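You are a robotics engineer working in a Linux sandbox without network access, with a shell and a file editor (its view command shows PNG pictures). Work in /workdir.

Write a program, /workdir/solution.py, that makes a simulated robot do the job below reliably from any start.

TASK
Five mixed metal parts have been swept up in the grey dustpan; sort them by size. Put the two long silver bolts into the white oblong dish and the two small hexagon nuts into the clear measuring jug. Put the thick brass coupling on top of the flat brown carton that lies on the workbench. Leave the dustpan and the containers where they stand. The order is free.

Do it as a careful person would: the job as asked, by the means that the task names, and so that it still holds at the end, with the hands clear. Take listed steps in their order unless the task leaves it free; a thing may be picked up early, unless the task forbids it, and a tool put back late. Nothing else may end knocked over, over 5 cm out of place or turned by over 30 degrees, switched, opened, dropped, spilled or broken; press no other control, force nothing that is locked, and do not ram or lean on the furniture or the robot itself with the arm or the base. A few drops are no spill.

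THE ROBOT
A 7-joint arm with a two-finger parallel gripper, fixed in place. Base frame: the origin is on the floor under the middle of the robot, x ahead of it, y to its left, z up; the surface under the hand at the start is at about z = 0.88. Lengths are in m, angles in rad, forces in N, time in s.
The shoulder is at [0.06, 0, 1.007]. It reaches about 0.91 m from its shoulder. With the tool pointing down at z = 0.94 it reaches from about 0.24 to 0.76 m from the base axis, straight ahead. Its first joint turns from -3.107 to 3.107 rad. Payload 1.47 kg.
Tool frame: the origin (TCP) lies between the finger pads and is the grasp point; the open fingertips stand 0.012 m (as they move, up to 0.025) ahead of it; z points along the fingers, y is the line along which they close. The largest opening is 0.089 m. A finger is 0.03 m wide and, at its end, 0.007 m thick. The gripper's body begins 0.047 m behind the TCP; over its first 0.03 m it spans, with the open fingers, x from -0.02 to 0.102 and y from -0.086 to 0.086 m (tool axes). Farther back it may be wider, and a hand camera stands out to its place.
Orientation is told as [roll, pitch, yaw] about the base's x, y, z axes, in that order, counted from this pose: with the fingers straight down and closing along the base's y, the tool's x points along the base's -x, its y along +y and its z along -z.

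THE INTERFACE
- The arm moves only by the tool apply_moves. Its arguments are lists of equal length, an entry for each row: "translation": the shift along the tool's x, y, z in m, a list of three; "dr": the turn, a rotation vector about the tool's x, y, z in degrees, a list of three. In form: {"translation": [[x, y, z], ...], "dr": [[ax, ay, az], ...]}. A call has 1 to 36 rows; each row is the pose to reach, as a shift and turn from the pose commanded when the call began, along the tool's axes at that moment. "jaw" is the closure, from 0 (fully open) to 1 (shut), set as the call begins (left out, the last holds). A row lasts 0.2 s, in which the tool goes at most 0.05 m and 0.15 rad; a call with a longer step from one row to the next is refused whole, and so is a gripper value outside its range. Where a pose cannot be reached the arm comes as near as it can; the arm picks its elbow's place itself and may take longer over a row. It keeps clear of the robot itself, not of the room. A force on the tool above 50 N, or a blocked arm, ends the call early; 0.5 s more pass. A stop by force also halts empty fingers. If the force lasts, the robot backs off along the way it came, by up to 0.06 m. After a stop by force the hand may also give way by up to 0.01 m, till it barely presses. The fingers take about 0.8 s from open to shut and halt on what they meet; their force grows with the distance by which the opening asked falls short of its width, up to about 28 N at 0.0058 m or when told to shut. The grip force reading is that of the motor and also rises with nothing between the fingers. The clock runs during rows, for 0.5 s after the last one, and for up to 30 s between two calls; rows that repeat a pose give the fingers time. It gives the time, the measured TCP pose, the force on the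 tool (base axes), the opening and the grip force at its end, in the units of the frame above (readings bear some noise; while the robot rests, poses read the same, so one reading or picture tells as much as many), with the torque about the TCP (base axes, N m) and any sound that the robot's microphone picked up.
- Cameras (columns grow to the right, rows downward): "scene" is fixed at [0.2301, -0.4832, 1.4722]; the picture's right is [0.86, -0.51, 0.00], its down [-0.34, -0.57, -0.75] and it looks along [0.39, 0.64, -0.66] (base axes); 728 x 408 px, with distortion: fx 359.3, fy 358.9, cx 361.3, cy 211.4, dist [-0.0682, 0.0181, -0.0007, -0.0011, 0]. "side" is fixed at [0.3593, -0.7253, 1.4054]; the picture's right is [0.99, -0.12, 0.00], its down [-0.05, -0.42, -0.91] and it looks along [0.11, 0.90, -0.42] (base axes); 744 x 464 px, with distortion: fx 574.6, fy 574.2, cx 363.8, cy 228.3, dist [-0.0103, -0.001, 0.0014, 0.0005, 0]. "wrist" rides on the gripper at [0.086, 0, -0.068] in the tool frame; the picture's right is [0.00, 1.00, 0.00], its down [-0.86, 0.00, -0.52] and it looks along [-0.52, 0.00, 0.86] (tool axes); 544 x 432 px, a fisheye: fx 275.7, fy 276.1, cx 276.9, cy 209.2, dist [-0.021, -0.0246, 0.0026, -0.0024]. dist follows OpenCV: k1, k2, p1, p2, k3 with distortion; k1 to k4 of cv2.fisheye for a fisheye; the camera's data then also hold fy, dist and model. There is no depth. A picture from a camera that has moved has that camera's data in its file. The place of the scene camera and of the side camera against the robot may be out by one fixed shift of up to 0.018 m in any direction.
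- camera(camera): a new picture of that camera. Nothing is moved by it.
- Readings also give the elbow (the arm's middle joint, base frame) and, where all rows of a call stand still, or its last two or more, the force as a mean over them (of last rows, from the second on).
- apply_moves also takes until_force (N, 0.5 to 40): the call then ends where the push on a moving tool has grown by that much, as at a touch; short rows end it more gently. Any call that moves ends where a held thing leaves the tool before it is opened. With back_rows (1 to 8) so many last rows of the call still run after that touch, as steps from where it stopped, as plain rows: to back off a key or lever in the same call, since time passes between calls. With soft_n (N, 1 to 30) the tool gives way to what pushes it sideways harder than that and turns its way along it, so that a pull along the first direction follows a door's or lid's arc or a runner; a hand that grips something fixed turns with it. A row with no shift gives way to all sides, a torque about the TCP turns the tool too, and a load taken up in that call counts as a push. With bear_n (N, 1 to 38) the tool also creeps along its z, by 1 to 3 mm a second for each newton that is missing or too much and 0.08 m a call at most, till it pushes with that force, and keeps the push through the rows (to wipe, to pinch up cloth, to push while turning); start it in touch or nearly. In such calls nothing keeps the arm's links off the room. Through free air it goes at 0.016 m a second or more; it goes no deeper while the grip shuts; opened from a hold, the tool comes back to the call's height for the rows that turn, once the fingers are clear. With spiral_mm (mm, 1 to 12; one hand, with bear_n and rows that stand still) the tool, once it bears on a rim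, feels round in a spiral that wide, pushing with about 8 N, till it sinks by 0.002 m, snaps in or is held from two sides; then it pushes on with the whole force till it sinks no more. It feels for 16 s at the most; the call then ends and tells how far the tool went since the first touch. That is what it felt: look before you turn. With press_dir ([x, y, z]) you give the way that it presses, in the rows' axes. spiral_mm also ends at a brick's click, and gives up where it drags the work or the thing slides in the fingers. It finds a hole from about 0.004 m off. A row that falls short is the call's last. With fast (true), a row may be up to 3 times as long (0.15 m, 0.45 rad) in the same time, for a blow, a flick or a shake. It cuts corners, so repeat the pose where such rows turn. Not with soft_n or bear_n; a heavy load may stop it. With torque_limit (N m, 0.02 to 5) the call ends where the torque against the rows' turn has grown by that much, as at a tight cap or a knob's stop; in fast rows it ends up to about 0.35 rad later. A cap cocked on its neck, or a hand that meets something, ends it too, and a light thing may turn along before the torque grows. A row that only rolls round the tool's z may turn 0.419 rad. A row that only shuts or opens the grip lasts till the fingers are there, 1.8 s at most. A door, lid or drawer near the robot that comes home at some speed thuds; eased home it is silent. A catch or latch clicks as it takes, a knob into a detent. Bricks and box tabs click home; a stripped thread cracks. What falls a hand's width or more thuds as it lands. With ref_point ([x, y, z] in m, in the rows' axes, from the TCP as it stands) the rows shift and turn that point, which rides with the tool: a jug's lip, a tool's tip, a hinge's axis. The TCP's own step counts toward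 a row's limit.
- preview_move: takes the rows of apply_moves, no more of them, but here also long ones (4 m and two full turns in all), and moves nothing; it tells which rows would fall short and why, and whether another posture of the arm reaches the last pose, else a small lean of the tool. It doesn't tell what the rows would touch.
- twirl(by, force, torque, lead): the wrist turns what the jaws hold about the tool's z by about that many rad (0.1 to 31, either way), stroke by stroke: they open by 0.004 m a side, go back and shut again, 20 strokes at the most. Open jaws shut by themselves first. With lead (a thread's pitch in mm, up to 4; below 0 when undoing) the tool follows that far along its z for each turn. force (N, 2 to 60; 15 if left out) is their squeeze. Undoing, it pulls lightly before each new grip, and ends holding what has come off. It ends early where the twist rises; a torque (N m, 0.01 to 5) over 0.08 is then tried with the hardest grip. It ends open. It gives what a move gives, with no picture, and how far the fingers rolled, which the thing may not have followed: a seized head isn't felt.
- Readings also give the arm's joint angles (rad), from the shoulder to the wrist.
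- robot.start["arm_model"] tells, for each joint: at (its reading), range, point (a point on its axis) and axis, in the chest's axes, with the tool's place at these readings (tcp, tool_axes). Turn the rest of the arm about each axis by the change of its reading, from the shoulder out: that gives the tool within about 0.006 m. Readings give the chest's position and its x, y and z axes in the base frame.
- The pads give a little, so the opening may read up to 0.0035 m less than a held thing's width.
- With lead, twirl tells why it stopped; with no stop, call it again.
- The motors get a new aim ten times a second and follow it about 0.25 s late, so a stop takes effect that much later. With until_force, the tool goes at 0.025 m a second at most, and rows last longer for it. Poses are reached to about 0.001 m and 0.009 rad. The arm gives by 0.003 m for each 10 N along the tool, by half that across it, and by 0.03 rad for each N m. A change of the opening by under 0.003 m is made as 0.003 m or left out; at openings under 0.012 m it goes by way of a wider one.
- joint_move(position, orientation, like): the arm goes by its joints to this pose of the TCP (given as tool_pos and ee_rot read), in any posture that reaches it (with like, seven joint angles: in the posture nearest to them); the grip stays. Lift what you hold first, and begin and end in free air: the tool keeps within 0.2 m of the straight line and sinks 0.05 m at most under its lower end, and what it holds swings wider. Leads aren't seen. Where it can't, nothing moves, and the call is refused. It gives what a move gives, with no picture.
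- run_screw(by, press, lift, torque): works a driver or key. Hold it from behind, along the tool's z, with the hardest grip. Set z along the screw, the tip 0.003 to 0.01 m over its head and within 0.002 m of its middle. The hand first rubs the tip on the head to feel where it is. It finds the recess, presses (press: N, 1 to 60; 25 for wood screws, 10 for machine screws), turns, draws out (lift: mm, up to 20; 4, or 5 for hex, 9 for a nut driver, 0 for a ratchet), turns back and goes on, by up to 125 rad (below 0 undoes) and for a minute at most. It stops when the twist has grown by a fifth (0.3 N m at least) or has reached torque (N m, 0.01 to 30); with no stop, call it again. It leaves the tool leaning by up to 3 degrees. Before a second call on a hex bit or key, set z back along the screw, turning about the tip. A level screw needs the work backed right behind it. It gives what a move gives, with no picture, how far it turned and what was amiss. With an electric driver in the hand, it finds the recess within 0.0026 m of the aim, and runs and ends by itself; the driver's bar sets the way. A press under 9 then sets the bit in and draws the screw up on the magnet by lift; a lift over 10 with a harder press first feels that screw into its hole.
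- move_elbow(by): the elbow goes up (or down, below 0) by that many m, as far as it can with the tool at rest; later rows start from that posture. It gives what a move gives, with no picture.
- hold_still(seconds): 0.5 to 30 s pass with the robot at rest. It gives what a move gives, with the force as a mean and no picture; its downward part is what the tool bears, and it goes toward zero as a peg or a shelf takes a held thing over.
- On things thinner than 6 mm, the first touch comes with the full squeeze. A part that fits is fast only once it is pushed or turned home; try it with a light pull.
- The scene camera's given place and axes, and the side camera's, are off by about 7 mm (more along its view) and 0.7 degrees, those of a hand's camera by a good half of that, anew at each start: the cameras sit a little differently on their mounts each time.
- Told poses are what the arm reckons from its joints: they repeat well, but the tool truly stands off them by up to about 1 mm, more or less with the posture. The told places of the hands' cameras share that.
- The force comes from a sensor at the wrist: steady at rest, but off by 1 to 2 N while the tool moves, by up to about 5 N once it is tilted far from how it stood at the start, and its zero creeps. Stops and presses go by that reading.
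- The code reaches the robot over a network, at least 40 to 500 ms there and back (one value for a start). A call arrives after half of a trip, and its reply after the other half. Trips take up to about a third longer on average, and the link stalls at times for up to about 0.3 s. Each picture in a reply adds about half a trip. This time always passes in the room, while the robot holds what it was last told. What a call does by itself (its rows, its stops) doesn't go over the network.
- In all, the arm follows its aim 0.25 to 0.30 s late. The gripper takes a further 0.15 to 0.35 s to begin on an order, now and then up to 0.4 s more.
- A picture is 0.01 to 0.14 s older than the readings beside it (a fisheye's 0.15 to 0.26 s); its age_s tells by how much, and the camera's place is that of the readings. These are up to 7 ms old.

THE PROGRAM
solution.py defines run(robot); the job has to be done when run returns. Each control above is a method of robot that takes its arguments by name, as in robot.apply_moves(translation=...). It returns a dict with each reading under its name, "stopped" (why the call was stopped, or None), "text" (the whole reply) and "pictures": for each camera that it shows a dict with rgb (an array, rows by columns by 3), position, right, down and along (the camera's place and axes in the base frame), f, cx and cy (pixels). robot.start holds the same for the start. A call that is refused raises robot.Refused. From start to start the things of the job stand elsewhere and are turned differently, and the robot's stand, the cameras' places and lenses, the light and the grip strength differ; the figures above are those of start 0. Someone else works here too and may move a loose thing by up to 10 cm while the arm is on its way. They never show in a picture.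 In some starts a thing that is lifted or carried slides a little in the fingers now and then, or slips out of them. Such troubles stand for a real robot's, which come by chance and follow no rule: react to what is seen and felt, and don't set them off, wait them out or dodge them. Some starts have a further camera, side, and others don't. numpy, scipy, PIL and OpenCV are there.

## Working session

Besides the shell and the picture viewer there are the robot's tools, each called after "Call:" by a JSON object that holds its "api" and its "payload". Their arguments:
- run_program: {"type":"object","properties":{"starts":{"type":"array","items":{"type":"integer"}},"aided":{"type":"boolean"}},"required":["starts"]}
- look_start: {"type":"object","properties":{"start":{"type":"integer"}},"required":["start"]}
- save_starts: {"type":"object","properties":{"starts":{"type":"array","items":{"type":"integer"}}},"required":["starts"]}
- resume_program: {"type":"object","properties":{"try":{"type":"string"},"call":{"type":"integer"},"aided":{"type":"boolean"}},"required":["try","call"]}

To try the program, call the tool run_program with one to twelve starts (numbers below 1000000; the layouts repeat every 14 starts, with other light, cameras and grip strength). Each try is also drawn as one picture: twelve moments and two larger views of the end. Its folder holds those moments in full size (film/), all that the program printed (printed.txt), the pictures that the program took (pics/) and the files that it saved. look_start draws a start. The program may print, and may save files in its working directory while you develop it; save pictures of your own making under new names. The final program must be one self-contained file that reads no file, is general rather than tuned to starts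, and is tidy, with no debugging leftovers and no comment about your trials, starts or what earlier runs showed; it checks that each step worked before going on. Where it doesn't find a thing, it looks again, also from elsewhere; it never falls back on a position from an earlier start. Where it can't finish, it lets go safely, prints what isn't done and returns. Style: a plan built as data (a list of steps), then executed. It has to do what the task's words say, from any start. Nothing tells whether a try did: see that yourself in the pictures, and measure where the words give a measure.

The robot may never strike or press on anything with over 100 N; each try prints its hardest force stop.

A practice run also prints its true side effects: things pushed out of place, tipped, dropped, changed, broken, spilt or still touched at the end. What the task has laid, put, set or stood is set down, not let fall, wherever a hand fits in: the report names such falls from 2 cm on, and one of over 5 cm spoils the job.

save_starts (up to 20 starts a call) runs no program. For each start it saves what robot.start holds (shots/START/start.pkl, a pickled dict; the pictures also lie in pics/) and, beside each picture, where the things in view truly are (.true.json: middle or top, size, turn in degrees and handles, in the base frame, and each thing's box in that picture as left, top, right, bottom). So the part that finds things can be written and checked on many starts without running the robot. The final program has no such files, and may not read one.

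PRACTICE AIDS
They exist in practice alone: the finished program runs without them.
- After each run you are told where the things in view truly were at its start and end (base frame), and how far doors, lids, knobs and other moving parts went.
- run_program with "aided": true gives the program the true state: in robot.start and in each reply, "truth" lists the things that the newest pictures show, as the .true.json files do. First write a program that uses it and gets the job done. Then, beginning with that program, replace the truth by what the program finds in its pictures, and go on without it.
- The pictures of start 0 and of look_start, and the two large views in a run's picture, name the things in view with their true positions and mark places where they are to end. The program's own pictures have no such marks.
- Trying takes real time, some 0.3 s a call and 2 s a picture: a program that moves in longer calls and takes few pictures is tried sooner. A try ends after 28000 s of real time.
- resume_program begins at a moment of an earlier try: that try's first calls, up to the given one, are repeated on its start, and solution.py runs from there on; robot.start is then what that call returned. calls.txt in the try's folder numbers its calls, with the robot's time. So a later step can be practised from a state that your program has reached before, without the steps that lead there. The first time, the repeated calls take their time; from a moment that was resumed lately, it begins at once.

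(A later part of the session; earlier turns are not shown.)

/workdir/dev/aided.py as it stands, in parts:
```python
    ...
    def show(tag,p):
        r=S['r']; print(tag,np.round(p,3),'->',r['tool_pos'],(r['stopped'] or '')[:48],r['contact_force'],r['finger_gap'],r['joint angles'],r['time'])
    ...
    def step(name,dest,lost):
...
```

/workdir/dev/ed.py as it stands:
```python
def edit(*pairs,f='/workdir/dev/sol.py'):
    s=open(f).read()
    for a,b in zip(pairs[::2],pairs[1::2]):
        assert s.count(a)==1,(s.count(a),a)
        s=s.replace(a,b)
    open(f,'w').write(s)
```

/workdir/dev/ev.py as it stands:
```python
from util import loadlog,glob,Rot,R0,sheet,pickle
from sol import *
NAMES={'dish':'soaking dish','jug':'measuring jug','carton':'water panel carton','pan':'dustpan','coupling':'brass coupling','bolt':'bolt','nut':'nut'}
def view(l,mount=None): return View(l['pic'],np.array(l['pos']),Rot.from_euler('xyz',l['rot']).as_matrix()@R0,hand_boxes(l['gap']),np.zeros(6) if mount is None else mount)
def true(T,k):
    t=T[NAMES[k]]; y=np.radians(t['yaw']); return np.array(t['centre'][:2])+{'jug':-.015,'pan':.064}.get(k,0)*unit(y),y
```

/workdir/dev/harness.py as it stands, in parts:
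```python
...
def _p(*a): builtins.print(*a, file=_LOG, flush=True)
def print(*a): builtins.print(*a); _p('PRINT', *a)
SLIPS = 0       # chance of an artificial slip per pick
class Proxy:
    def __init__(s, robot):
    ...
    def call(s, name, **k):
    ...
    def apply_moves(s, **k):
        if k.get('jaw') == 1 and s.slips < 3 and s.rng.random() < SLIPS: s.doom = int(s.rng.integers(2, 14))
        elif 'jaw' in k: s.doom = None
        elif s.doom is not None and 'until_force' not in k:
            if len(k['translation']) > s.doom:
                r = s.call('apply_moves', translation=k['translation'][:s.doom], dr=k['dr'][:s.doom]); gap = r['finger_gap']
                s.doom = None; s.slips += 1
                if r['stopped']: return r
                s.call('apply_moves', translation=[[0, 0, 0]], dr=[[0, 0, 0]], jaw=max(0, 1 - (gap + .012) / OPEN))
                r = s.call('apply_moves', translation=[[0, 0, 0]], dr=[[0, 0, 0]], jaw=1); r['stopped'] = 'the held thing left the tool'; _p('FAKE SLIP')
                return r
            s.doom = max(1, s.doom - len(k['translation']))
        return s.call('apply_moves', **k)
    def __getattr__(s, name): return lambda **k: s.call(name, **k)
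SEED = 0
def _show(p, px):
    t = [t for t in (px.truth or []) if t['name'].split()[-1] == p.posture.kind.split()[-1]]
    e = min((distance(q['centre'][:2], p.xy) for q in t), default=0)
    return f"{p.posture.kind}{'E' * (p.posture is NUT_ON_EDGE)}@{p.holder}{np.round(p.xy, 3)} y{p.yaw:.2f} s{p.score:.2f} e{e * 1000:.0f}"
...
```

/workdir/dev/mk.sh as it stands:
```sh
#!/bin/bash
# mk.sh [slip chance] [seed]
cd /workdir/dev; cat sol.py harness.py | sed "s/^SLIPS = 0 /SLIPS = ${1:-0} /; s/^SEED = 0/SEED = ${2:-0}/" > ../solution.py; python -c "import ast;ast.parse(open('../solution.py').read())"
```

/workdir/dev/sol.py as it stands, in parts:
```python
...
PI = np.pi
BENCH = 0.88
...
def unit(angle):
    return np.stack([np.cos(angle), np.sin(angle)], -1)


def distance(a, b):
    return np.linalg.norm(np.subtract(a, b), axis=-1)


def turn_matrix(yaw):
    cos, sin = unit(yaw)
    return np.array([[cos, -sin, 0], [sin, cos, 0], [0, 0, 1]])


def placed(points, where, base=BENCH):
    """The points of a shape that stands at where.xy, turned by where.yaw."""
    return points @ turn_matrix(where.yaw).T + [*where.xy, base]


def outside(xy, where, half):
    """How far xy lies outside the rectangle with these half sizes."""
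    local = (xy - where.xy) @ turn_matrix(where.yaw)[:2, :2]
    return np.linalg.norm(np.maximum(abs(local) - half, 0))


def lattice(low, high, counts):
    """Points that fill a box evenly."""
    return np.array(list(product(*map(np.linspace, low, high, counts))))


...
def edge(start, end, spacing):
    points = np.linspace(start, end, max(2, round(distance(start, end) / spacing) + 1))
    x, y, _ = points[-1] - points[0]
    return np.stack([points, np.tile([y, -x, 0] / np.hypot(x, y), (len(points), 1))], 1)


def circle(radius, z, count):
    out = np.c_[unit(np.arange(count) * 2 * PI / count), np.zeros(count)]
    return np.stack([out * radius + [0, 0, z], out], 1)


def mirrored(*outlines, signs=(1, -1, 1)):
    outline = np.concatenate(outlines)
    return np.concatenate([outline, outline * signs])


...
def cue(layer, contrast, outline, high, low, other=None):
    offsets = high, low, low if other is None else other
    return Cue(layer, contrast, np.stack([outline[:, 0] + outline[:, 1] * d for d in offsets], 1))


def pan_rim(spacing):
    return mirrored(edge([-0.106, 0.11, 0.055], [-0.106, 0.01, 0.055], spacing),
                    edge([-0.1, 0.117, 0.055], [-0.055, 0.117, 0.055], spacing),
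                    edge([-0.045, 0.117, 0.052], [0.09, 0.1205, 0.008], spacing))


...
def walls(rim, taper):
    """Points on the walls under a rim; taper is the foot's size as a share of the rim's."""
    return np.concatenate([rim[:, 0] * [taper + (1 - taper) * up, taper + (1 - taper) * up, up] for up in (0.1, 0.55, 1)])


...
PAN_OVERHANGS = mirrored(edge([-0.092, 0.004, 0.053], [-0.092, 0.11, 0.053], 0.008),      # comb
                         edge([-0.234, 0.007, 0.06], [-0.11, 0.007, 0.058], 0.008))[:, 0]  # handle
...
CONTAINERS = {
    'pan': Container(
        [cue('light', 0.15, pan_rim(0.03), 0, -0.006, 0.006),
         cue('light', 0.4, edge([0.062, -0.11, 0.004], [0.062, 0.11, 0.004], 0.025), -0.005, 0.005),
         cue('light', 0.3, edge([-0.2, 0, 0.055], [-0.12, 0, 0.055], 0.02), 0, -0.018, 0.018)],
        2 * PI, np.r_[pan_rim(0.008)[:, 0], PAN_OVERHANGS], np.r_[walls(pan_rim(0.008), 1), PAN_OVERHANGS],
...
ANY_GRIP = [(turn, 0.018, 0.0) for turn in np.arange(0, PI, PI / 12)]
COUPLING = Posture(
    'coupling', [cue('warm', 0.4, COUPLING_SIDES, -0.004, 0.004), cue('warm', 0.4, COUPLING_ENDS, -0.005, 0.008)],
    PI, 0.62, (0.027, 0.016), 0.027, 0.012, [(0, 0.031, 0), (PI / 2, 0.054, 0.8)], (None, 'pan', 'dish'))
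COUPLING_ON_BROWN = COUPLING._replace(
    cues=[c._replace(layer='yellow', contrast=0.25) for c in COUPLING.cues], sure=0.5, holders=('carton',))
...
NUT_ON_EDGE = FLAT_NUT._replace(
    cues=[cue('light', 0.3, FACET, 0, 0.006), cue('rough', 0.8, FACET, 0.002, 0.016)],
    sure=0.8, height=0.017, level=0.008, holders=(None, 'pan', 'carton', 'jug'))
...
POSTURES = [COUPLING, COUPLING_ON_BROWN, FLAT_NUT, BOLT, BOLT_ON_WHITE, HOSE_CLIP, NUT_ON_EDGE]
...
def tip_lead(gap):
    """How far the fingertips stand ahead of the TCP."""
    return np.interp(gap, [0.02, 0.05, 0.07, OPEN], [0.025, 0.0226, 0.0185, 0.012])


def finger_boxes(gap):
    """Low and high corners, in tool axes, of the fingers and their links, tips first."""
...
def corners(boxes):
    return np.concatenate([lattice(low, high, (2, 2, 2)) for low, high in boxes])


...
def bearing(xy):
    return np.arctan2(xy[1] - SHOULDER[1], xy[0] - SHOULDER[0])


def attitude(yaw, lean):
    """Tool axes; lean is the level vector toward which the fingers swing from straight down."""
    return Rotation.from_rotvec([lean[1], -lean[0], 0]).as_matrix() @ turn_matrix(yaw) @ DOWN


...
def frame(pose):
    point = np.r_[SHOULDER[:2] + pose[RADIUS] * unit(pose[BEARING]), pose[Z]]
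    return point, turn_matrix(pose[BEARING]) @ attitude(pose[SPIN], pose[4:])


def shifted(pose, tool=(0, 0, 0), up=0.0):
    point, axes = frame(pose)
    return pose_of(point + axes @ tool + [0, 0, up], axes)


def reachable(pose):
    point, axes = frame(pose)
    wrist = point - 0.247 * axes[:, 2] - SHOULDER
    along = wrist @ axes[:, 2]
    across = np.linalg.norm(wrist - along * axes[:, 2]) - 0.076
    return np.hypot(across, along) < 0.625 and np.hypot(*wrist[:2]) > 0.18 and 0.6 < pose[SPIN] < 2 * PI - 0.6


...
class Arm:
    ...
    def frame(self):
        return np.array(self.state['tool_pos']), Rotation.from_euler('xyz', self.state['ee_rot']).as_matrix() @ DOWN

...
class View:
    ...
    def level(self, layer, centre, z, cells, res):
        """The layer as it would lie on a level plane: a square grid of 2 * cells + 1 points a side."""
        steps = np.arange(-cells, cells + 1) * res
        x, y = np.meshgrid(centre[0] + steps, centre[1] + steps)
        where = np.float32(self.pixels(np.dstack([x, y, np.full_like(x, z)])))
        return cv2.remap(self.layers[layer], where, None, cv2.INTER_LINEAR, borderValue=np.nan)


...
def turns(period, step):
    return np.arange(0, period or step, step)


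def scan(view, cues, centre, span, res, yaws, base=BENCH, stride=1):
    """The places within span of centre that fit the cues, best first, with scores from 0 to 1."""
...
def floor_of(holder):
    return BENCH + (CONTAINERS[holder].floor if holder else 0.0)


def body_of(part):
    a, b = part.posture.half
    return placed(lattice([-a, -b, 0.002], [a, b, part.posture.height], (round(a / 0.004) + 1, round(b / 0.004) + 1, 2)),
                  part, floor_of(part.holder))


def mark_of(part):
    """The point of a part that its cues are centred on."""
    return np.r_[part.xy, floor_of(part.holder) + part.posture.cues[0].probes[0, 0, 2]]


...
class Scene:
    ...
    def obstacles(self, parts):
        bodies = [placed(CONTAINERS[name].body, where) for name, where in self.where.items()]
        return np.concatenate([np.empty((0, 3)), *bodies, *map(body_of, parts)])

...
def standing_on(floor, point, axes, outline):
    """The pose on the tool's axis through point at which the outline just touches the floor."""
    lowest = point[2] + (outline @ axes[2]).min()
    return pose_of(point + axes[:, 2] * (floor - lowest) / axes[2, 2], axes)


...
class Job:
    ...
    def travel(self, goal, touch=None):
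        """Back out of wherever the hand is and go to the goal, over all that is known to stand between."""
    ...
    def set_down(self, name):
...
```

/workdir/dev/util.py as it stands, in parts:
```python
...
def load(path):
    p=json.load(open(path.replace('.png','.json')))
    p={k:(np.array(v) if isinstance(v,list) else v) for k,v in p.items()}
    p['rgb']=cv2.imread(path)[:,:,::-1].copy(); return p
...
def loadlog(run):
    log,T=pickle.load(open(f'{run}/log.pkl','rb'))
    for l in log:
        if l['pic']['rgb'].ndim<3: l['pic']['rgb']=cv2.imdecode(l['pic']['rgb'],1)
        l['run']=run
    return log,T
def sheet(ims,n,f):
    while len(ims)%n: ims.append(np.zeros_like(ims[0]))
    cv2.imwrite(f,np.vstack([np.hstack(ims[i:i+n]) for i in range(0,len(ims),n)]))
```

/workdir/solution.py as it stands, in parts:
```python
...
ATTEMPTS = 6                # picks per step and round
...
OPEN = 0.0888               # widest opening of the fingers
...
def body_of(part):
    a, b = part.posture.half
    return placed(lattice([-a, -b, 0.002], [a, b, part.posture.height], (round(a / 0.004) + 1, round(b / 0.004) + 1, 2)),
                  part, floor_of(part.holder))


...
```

```bash
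cd /workdir/dev && python - <<'E'
from ed import edit
edit(
'''PAN_OVERHANGS = mirrored(edge([-0.092, 0.004, 0.053], [-0.092, 0.11, 0.053], 0.008),      # comb
                         edge([-0.234, 0.007, 0.06], [-0.11, 0.007, 0.058], 0.008))[:, 0]  # handle
''','''PAN_COMB = edge([-0.092, -0.11, 0.053], [-0.092, 0.11, 0.053], 0.008)[:, 0]
PAN_HANDLE = mirrored(edge([-0.234, 0.007, 0.06], [-0.11, 0.007, 0.058], 0.008))[:, 0]
PAN_PROFILE = [-0.107, -0.106, 0.058, 0.06, 0.116], [0, 0.0035, 0.0035, 0.008, 0]     # from back to front; the lip is a ramp
''',
"np.r_[pan_rim(0.008)[:, 0], PAN_OVERHANGS], np.r_[walls(pan_rim(0.008), 1), PAN_OVERHANGS],",
"np.r_[pan_rim(0.008)[:, 0], PAN_COMB, PAN_HANDLE], np.r_[walls(pan_rim(0.008), 1), PAN_HANDLE],",
'''# holders: the containers in which it looks like this, None standing for the bare bench.
Posture = namedtuple('Posture', 'kind cues period sure half height level grips holders')
''','''# holders: the containers in which it looks like this, None standing for the bare bench;
# rank: of two matches that overlap, the lower holds; tilt: how far it must lean to come to lie flat.
Posture = namedtuple('Posture', 'kind cues period sure half height level grips holders rank tilt', defaults=[0.0])
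''',
'''RING = circle(''','''MOUTH = circle(0.0105, 0.053, 16)
RING = circle(''',
"""(None, 'pan', 'dish'))
""","""(None, 'pan', 'dish'), 0)
""",
'''FLAT_NUT = Posture(''','''COUPLING_ON_END = Posture(
    'coupling', [cue('yellow', 0.2, MOUTH, 0.001, 0.009), cue('light', 0.4, MOUTH, -0.001, -0.007),
                 cue('yellow', 0.2, circle(0.0105, 0.006, 16), -0.001, 0.009)],
    0, 0.55, (0.014, 0.014), 0.054, 0.04, [(turn, 0.032, 0.0) for turn, *_ in ANY_GRIP], (None, 'pan', 'carton', 'dish'), 0, 0.8)
FLAT_NUT = Posture(''',
"ANY_GRIP, (None, *CONTAINERS))","ANY_GRIP, (None, *CONTAINERS), 1)",
"(None, 'pan', 'carton'))\n","(None, 'pan', 'carton'), 2)\n",
"0, [], (None,))","0, [], (None,), 3)",
"holders=(None, 'pan', 'carton', 'jug'))","holders=(None, 'pan', 'carton', 'jug'), rank=4)",
"# Of two matches that overlap, the one listed earlier holds.\nPOSTURES = [COUPLING, COUPLING_ON_BROWN, FLAT_NUT",
"POSTURES = [COUPLING, COUPLING_ON_BROWN, COUPLING_ON_END, FLAT_NUT",
'''    for part in sorted(parts, key=lambda p: ([q is p.posture for q in POSTURES].index(True), -p.score)):
        margin = 0.01 if part.posture is NUT_ON_EDGE else 0.003
        if all(outside(part.xy, other, other.posture.half) > margin for other in kept):
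            kept.append(part)
    return kept
''','''    for part in sorted(parts, key=lambda part: (part.posture.rank, -part.score)):
        margin = 0.01 if part.posture is NUT_ON_EDGE else 0.001
        spine = part.xy + np.outer([-0.6, 0, 0.6], unit(part.yaw)) * np.ptp(part.posture.half)
        if all(outside(spine, other, other.posture.half).min() > margin for other in kept):
            kept.append(part)
    return kept


def hidden(part, origin, cloud):
    """Whether the line of sight to the part grazes the cloud."""
    sight = origin - mark_of(part)
    return np.linalg.norm(np.cross(cloud - mark_of(part), sight), axis=1).min() < 0.007 * np.linalg.norm(sight)
''',
"return np.linalg.norm(np.maximum(abs(local) - half, 0))","return np.linalg.norm(np.maximum(abs(local) - half, 0), axis=-1)",
'''                sight = view.origin - mark_of(part)
                grazes_edge = np.linalg.norm(np.cross(edges - mark_of(part), sight), axis=1).min() < 0.007 * np.linalg.norm(sight)
                if part.holder in posture.holders and abs(floor_of(part.holder) - base) < 0.01 and not grazes_edge:
                    parts.append(part)
''','''                if part.holder in posture.holders and abs(floor_of(part.holder) - base) < 0.01 and not hidden(part, view.origin, screens):
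                    parts.append(part)
            screens = np.concatenate([screens, *(body_of(part) for part in parts if posture is part.posture is COUPLING_ON_END)])
''',
"        edges = np.concatenate([placed(CONTAINERS[name].edges","        screens = np.concatenate([placed(CONTAINERS[name].edges",
'''    def near(self, xy, margin):''','''    def ground(self, points, holder):
        """The height of the highest spot of the holder's floor under the points."""
        if holder not in (None, 'pan'):
            return floor_of(holder)
        pan = self.where['pan']
        x, y = ((points[:, :2] - pan.xy) @ turn_matrix(pan.yaw)[:2, :2]).T
        return BENCH + (np.interp(x, *PAN_PROFILE) * (abs(y) < CONTAINERS['pan'].half[1])).max()

    def near(self, xy, margin):''',
'''def plan_grasp(part, cloud, failed):
    """The plainest grasp that keeps the hand off the cloud and differs from the poses that failed."""
    posture, floor = part.posture, floor_of(part.holder)
''','''def plan_grasp(part, scene, others, failed):
    """The plainest grasp that keeps the hand off all else and differs from the poses that failed."""
    posture, cloud = part.posture, scene.obstacles(others)
    floor = scene.ground(part.xy[None], part.holder)
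''',
'''        pose = standing_on(floor + 0.0015, point, axes, corners(finger_boxes(width)[:1]))
        if not (reachable(pose) and reachable(shifted(pose, (0, 0, -0.1)))):
            continue
''','''        tips = lattice([-0.015, -gap / 2 - 0.007, 0], [0.015, gap / 2 + 0.007, 0], (5, 5, 1))
        rise = max(scene.ground(point + tips @ axes.T, part.holder) - floor, posture.level - 0.02)
        pose = standing_on(floor + rise + 0.0015, point, axes, corners(finger_boxes(width)[:1]))
        if not (reachable(pose) and reachable(shifted(pose, (0, 0, -0.1)))):
            continue
        cost += 300 * max(0, rise + 0.006 - posture.level)
''',
"plan_grasp(part, self.scene.obstacles(others), self.failed)\n        self.arm.set_gap","plan_grasp(part, self.scene, others, self.failed)\n        self.arm.set_gap",
"return part, plan_grasp(part, self.scene.obstacles(others), self.failed)","return part, plan_grasp(part, self.scene, others, self.failed)",
'''def plan_release(name, where, arm, cloud):''','''def plan_release(name, where, arm, cloud, tilt):''',
'''        for lean in np.arange(0, 0.75, 0.06):
            axes = attitude(where.yaw + turn, lean * unit(bearing(point)))''','''        for lean in tilt + np.arange(0, 0.75, 0.06):
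            axes = attitude(bearing(point) + PI if tilt else where.yaw + turn, lean * unit(bearing(point)))''',
"    def set_down(self, name):","    def set_down(self, name, tilt=0.0):",
"scene.obstacles(scene.parts))\n            self.travel(drawn_back","scene.obstacles(scene.parts), tilt)\n            self.travel(drawn_back",
"self.set_down(step.goal)","self.set_down(step.goal, part.posture.tilt)",
"up=0.002 + tip_lead(grasp.width)","up=0.0005 + tip_lead(grasp.width)",
'''        return [part for part in self.scene.parts if part.posture.kind == step.part and part.holder not in (step.goal, 'jug')]

    def arrived(self, step, parts):
        return sum(part.posture.kind == step.part and part.holder == step.goal for part in parts)
''','''        return [part for part in self.scene.parts if part.posture.kind == step.part and not fulfils(part, step) and part.holder != 'jug']

    def arrived(self, step):
        return sum(fulfils(part, step) for part in self.scene.parts)
''',
"self.arrived(step, self.scene.parts) >","self.arrived(step) >",
"self.arrived(step, scene.parts) <=","self.arrived(step) <=",
"if part.holder == step.goal and part.posture.kind == step.part]","if fulfils(part, step)]",
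"if part.holder != step.goal or part.posture.kind != step.part]","if not fulfils(part, step)]",
'''def distinct(parts):''','''def fulfils(part, step):
    return (part.posture.kind, part.holder) == step and not part.posture.tilt


def distinct(parts):''',
)
E
cat > t13.py <<'E'
from ev import *
import sys
run='../runs/'+sys.argv[1]; log,_=loadlog(run); m=pickle.load(open(run+'/S.pkl','rb'))['mount']; T={}
for l in log: T.update({t['name']:t for t in l['truth']})
for n,l in enumerate(log):
    t=[t for t in l['truth'] if t['name']=='brass coupling']
    if not t or n<3: continue
    c=np.array(t[0]['centre']); v=view(l,m)
    if distance(c[:2],l['pos'][:2])>.15: continue
    base=c[2]-(.027 if t[0]['size'][2]>.04 else .014)
    f=scan(v,COUPLING_ON_END.cues,c[:2],.06,.001,[0],base); g=scan(v,COUPLING.cues,c[:2],.06,.001,turns(PI,.08),base)
    print(n,t[0]['size'][2],f and (round(float(f[0].score),2),int(1000*distance(f[0].xy,c[:2]))),g and round(float(g[0].score),2),end=' | ')
E
python t13.py 011_start5; echo; python t13.py 011_start9;  python t13.py 011_start12
```

```text
3 0.027 (0.52, 13) 0.88 | 4 0.027 (0.35, 9) 0.87 | 5 0.027 (0.5, 15) 0.91 | 6 0.027 (0.54, 9) 0.9 | 7 0.027 (0.7, 6) 0.51 | 8 0.027 (0.7, 5) 0.51 | 9 0.027 (0.69, 2) 0.47 | 10 0.027 (0.73, 3) 0.58 | 11 0.027 (0.71, 11) 0.77 | 12 0.027 (0.55, 14) 0.68 | 16 0.027 (0.68, 8) 0.88 | 17 0.027 (0.35, 6) 0.49 | 18 0.027 (0.74, 13) 0.85 | 19 0.027 (0.34, 4) 0.45 | 20 0.027 (0.72, 6) 0.83 | 21 0.027 [] [] | 22 0.027 (0.64, 11) 0.76 | 23 0.027 (0.72, 6) 0.8 | 24 0.027 (0.81, 1) 0.52 | 52 0.027 (0.69, 10) 0.8 | 53 0.027 (0.73, 4) 0.46 | 54 0.027 (0.5, 9) 0.59 | 55 0.027 (0.68, 7) 0.8 | 56 0.027 [] [] | 59 0.027 (0.74, 10) 0.76 | 61 0.027 [] [] | 62 0.027 (0.74, 15) 0.82 | 63 0.027 (0.75, 11) 0.67 | 64 0.027 (0.74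, 5) 0.46 | 65 0.027 (0.72, 3) 0.48 | 66 0.027 (0.74, 16) 0.8 | 67 0.027 (0.74, 12) 0.68 | 68 0.027 (0.74, 5) 0.46 | 69 0.027 (0.73, 4) 0.48 | 70 0.027 (0.73, 16) 0.78 | 71 0.027 (0.74, 4) 0.51 | 72 0.027 (0.7, 2) 0.61 | 73 0.027 (0.57, 11) 0.68 | 74 0.027 (0.72, 8) 0.87 | 77 0.027 (0.67, 2) 0.49 | 80 0.027 (0.65, 5) 0.47 | 81 0.027 (0.78, 2) 0.47 | 82 0.027 (0.67, 6) 0.8 | 83 0.027 (0.71, 11) 0.92 | 84 0.027 (0.7, 2) 0.57 | 85 0.027 (0.75, 5) 0.51 | 86 0.027 (0.71, 14) 0.8 | 87 0.027 (0.69, 4) 0.46 | 88 0.027 (0.7, 5) 0.61 | 98 0.027 (0.74, 10) 0.66 | 99 0.027 (0.74, 5) 0.46 | 100 0.027 (0.72, 3) 0.48 | 116 0.027 (0.72, 5) 0.61 | 117 0.027 (0.62, 10) 0.67 | 118 0.027 (0.72, 7) 0.78 | 140 0.027 (0.64, 5) 0.47 | 141 0.027 (0.79, 2) 0.47 | 142 0.027 (0.67, 7) 0.8 | 
5 0.027 (0.45, 12) 0.86 | 6 0.027 (0.48, 13) 0.89 | 7 0.027 (0.37, 12) 0.87 | 8 0.027 (0.51, 2) 0.89 | 9 0.027 (0.57, 6) 0.9 | 10 0.027 (0.55, 15) 0.88 | 11 0.027 (0.42, 13) 0.89 | 12 0.027 (0.49, 20) 0.88 | 13 0.027 (0.37, 12) 0.75 | 14 0.027 (0.46, 13) 0.9 | 15 0.027 (0.43, 14) 0.9 | 16 0.027 (0.54, 16) 0.88 | 17 0.027 (0.56, 13) 0.83 | 18 0.027 (0.54, 2) 0.89 | 19 0.027 (0.39, 8) 0.9 | 20 0.027 (0.45, 6) 0.9 | 21 0.027 (0.54, 14) 0.9 | 22 0.027 (0.4, 13) 0.6 | 23 0.027 (0.53, 11) 0.5 | 3 0.027 (0.48, 18) 0.9 | 4 0.027 (0.36, 11) 0.87 | 5 0.027 (0.49, 12) 0.86 | 6 0.027 (0.57, 8) 0.89 | 7 0.027 (0.45, 2) 0.88 | 8 0.027 (0.4, 11) 0.89 | 9 0.027 (0.51, 4) 0.9 | 10 0.027 (0.55, 13) 0.9 | 11 0.027 (0.46, 14) 0.89 | 12 0.027 (0.41, 13) 0.89 | 13 0.027 (0.47, 5) 0.89 | 14 0.027 (0.55, 10) 0.9 | 15 0.027 (0.47, 3) 0.89 | 16 0.027 (0.41, 11) 0.9 | 17 0.027 (0.49, 16) 0.9 | 18 0.027 (0.57, 9) 0.89 | 19 0.027 (0.32, 17) 0.52 | 20 0.027 (0.47, 9) 0.5 | 
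```

```bash
cd /workdir/dev && cat > t13.py <<'E'
from ev import *
import sys
V={'a':COUPLING_ON_END.cues,
 'b':[cue('warm', 0.4, MOUTH, 0.001, 0.009), cue('light', 0.4, MOUTH, -0.001, -0.007)],
 'c':[cue('yellow', 0.2, MOUTH, 0.001, 0.009), cue('light', 0.4, MOUTH, -0.001, -0.007),cue('light', 0.4, MOUTH, 0, -0.0105)],
 'd':[cue('yellow', 0.2, MOUTH, 0.001, 0.009), cue('light', 0.4, MOUTH, -0.001, -0.007), cue('yellow', 0.2, circle(0.004, 0.006, 16), 0, 0.016)],
 'e':[cue('warm', 0.4, MOUTH, 0.001, 0.009), cue('light', 0.4, MOUTH, -0.001, -0.007), cue('warm', 0.4, circle(0.004, 0.006, 16), 0, 0.016)]}
R={(k,u):[] for k in V for u in (0,1)}
for run in sys.argv[1:]:
  run='../runs/'+run; log,_=loadlog(run); m=pickle.load(open(run+'/S.pkl','rb'))['mount']
  for n,l in enumerate(log):
    t=[t for t in l['truth'] if t['name']=='brass coupling']
    if not t or n<3: continue
    c=np.array(t[0]['centre']); v=view(l,m)
    if distance(c[:2],l['pos'][:2])>.15 or c[2]>.92 or not np.isfinite(v.level('light',c,c[2]+.02,10,.002)).all(): continue
    for k,cues in V.items():
        f=scan(v,cues,c[:2],.06,.001,[0],.883)
        if f: R[k,int(c[2]>.905)].append((f[0].score,1000*distance(f[0].xy,c[:2])))
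for k,r in R.items():
    if r: print(k,len(r),np.percentile(r,[0,10,50,90,100],axis=0).T.round(2).tolist())
E
python t13.py 011_start5 011_start9 011_start12 011_start6 011_start11
```

```text
('a', 0) 52 [[0.32, 0.36, 0.48, 0.55, 0.57], [2.0, 3.25, 11.61, 15.56, 20.22]]
('a', 1) 40 [[0.67, 0.7, 0.73, 0.76, 0.81], [1.0, 1.41, 2.24, 3.64, 5.0]]
('b', 0) 53 [[0.41, 0.48, 0.52, 0.57, 0.6], [1.41, 5.16, 11.18, 35.98, 44.42]]
('b', 1) 40 [[0.63, 0.71, 0.76, 0.84, 0.86], [1.41, 1.94, 3.0, 4.47, 5.83]]
('c', 0) 53 [[0.47, 0.53, 0.59, 0.65, 0.66], [1.41, 5.25, 17.89, 37.95, 45.18]]
('c', 1) 40 [[0.76, 0.82, 0.85, 0.88, 0.9], [1.0, 1.41, 2.53, 3.69, 5.0]]
('d', 0) 52 [[0.37, 0.4, 0.5, 0.56, 0.59], [4.12, 7.64, 13.38, 20.09, 21.26]]
('d', 1) 40 [[0.67, 0.69, 0.74, 0.79, 0.81], [1.0, 1.41, 2.24, 4.47, 5.66]]
('e', 0) 52 [[0.4, 0.42, 0.51, 0.56, 0.61], [1.41, 6.74, 13.38, 21.09, 22.14]]
('e', 1) 40 [[0.63, 0.68, 0.74, 0.8, 0.82], [0.0, 1.41, 2.83, 4.16, 6.4]]
```

```bash
cd /workdir/dev && python - <<'E'
from ed import edit
edit("0, 0.55, (0.014, 0.014)","0, 0.62, (0.014, 0.014)",
"(None, 'pan', 'dish'), 0)","(None, 'pan', 'dish'), 1)","(None, *CONTAINERS), 1)","(None, *CONTAINERS), 2)","(None, 'pan', 'carton'), 2)","(None, 'pan', 'carton'), 3)","(None,), 3)","(None,), 4)","rank=4","rank=5",
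"[COUPLING, COUPLING_ON_BROWN, COUPLING_ON_END, FLAT","[COUPLING_ON_END, COUPLING, COUPLING_ON_BROWN, FLAT",
'''    a, b = part.posture.half
    return placed(lattice([-a, -b, 0.002], [a, b, part.posture.height], (round(a / 0.004) + 1, round(b / 0.004) + 1, 2)),
                  part, floor_of(part.holder))
''','''    a, b, height = *part.posture.half, part.posture.height
    counts = round(a / 0.004) + 1, round(b / 0.004) + 1, round(height / 0.012) + 1
    return placed(lattice([-a, -b, 0.002], [a, b, height], counts), part, floor_of(part.holder))
''')
edit("s.slips < 3 and","s.slips < CAP and","SEED = 0\n","SEED = 0\nCAP = 3\nif CAP > 3: ATTEMPTS = 12\n","integers(2, 14)","integers(2, 12)",
'''                s.call('apply_moves', translation=[[0, 0, 0]], dr=[[0, 0, 0]], jaw=max(0, 1 - (gap + .012) / OPEN))
''','''                n = s.n_at; T_ = np.array(k['translation']); go = Rotation.from_rotvec(k['dr'][n - 1], degrees=True).inv().apply(T_[n:n + 3] - T_[n - 1])
                s.call('apply_moves', translation=go.tolist(), dr=[[0, 0, 0]] * len(go), jaw=max(0, 1 - (gap + s.rng.choice([.004, .012])) / OPEN))
                s.call('apply_moves', translation=[[0, 0, 0]], dr=[[0, 0, 0]], jaw=max(0, 1 - (gap + .02) / OPEN))
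''',"s.doom = None; s.slips += 1","s.n_at = s.doom; s.doom = None; s.slips += 1",
"def print(*a): builtins.print(*a); _p('PRINT', *a)","def print(*a):\n    _p('PRINT', *a)\n    if 'slipped' not in str(a[0]) and 'all five' not in str(a[0]): builtins.print(*a)",
f='harness.py')
E
sed -i 's|s/^SEED = 0/SEED = ${2:-0}/|s/^SEED = 0/SEED = ${2:-0}/; s/^CAP = 3/CAP = ${3:-3}/|' mk.sh; ./mk.sh 0; cp ../solution.py /tmp/x.py
```

```text
(no output)
```

Call:
{"api": "resume_program", "payload": {"try": "011_start5", "call": 21, "aided": true}}

```text
start 5: the program ran to its end; ended at 522 s after 150 calls; force stops 0; side effects: none; picture: runs/013_start5/film.png
truly, at the start (base frame, m): bolt middle [0.58, 0.12, 0.892], turned -90.0 degrees; soaking dish middle [0.755, 0.143, 0.922], turned 96.0 degrees; bolt middle [0.46, 0.12, 0.892], turned -90.0 degrees; nut middle [0.54, 0.07, 0.888], turned -90.0 degrees; measuring jug middle [0.489, -0.312, 0.952], turned -11.0 degrees; nut middle [0.51, 0.14, 0.888], turned -90.0 degrees; brass coupling middle [0.49, 0.07, 0.898], turned -90.0 degrees; water panel carton middle [0.651, 0.53, 0.905], turned 0.0 degrees
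truly, at the end (base frame, m): bolt middle [0.767, 0.112, 0.892], turned -179.0 degrees; soaking dish middle [0.755, 0.143, 0.922], turned 96.0 degrees; bolt middle [0.774, 0.069, 0.892], turned 177.0 degrees; nut middle [0.474, -0.308, 0.9], turned -61.0 degrees; measuring jug middle [0.489, -0.312, 0.952], turned -11.0 degrees; nut middle [0.481, -0.31, 0.888], turned -175.0 degrees; brass coupling middle [0.531, 0.446, 0.943], turned -141.0 degrees; water panel carton middle [0.651, 0.53, 0.905], turned 0.0 degrees
truly, parts that move: humidity dial turns from 0 (shut) to 270 (open) degrees: 0 at the start, 0 to 0 on the way, 0 at the end; power switch turns from 0 (shut) to 70 (open) degrees: 0 at the start, 0 to 0 on the way, 0 at the end; blower switch turns from 0 (shut) to 70 (open) degrees: 0 at the start, 0 to 0 on the way, 0 at the end; water valve lever turns from 0 (shut) to 90 (open) degrees: 0 at the start, 0 to 0 on the way, 0 at the end; tuck tongue turns from 0 (shut) to 95 (open) degrees: -0 at the start, -0 to -0 on the way, -0 at the end; carton flap turns from 0 (shut) to 170 (open) degrees: -0 at the start, -0 to -0 on the way, -0 at the end
nut: the fingers did not close on the nut
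JUDGE ok
calls 144 pics 39 time 513.2 fake 0
```

```bash
cd /workdir/dev; cat > show.sh <<'E'
#!/bin/bash
# show.sh run from to [grep -v pattern]
sed 's/ J \[.*//; s/the force on the tool changed by as much a*s*/TOUCH/; s/<execute//' ../runs/$1/log.txt | awk "/^$2 /,/^$3 /" | grep -v "${4:-look_around\|adopt\|seen\|aim<pick}" | cut -c1-${5:-220}
E
chmod +x show.sh; grep -n "GRASP.*coupling" ../runs/013_start5/log.txt | cut -c1-200; ./show.sh 013_start5 17 32; python - <<'E'
import sys; sys.path.insert(0,'/workdir/dev')
from util import *
log,_=loadlog('/workdir/runs/013_start5')
sheet([log[n]['pic']['rgb'][:,:,::-1] for n in (7,8)],2,'/workdir/dev/a.png')
E
```

```text
27:GRASP 0.1s coupling@pan[0.515 0.129] y0.00 s0.75 e1 [0.5149 0.1294 0.929 ] [3.13 0.   0.  ] 0.052
32:GRASP 0.0s coupling@pan[0.514 0.127] y0.00 s0.67 e1 [0.5139 0.1274 0.929 ] [3.13 0.   0.  ] 0.052
17 apply pick 16 {'until_force': 5} [0.5142, 0.1273, 0.953] [ 3.13 -0.   -0.  ]  [0.0, -0.2, 0.3] 0.0516 134.6
18 apply pick 8 {'until_force': 3} [0.5142, 0.1274, 0.9297] [ 3.14  0.   -0.  ]  [0.0, 0.3, 0.5] 0.0516 137.1
19 apply pick 1 {'jaw': 1.0} [0.5141, 0.1274, 0.9298] [ 3.14  0.   -0.  ]  [0.1, 0.0, 0.6] 0.0307 139.3
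RELEASE 0.0s carton [0.5316 0.4455 0.9735] [ 3.14  0.8  -0.  ] 0.0
20 apply travel<set_down 20 {} [0.4831, 0.3985, 1.0404] [ 3.13  0.8  -0.  ]  [-0.3, -0.5, -1.1] 0.0307 144.3
21 PIC 7 snap<set_down
RELEASE 0.0s carton [0.5345 0.4441 0.9735] [ 3.14  0.8  -0.  ] 0.0
22 apply travel<set_down 4 {} [0.4842, 0.3971, 1.04] [3.14 0.8  0.  ]  [0.0, -0.1, -1.3] 0.0307 146.7
23 apply lower<set_down 16 {'until_force': 4} [0.5341, 0.4444, 1.0031] [3.15 0.8  0.  ]  [0.1, -0.4, -0.9] 0.0307 150.8
24 apply lower<set_down 28 {'until_force': 2.5} [0.5354, 0.4439, 0.9714] [3.15 0.8  0.  ] stopped in row 25: TOUCH [0.2, -0.3, 0.1] 0.0307 156.6
25 apply lower<set_down 1 {} [0.5352, 0.4438, 0.973] [3.15 0.8  0.  ]  [0.2, -0.1, -0.8] 0.0307 157.8
26 apply set_down 1 {'jaw': 0.5} [0.5353, 0.4439, 0.9735] [3.15 0.8  0.  ]  [0.2, -0.2, 0.0] 0.0444 159.2
27 apply travel<look<confirm 9 {} [0.4732, 0.3866, 1.1109] [ 3.14  0.15 -0.  ]  [-0.1, 0.2, 0.4] 0.0444 161.9
28 PIC 8 snap<look<confirm
GRASP 0.0s bolt@pan[0.459 0.123] y1.68 s0.89 e3 [0.4587 0.1227 0.91  ] [4.52 0.   0.  ] 0.032
GRASP 0.0s bolt@pan[0.46  0.121] y1.52 s0.85 e1 [0.4597 0.1207 0.91  ] [4.37 0.   0.  ] 0.032
32 apply travel<pick 5 {} [0.4604, 0.1205, 1.0093] [ 4.37 -0.   -0.  ]  [0.0, -0.4, -0.1] 0.0325 173.9
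```

View /workdir/dev/a.png

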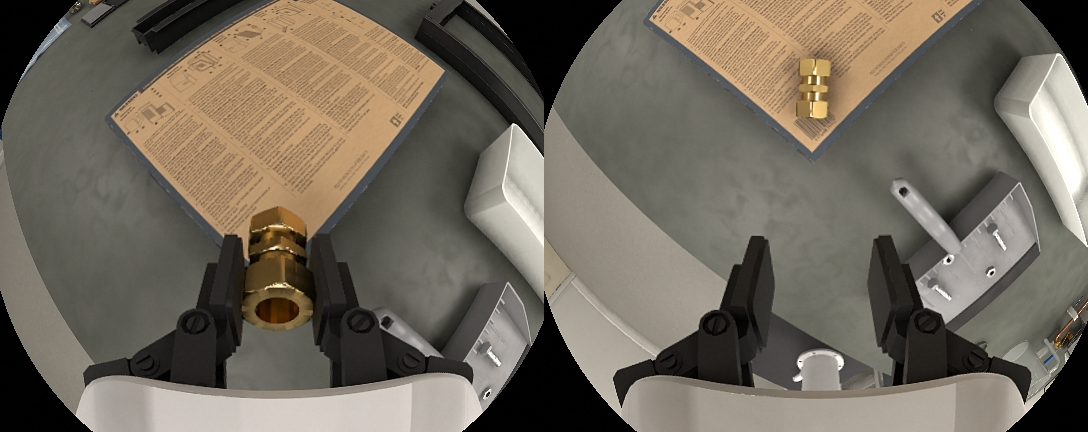

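```bash
cd /workdir/dev && python - <<'E'
from ed import edit
edit("0.0, (0.09, 0.06))","0.0, (0.06, 0.035))",
" + distance(point[:2], arm.frame[0][:2])"," + 2 * np.linalg.norm(spot)")
E
./mk.sh 0.78 1 25
```

```text
(no output)
```

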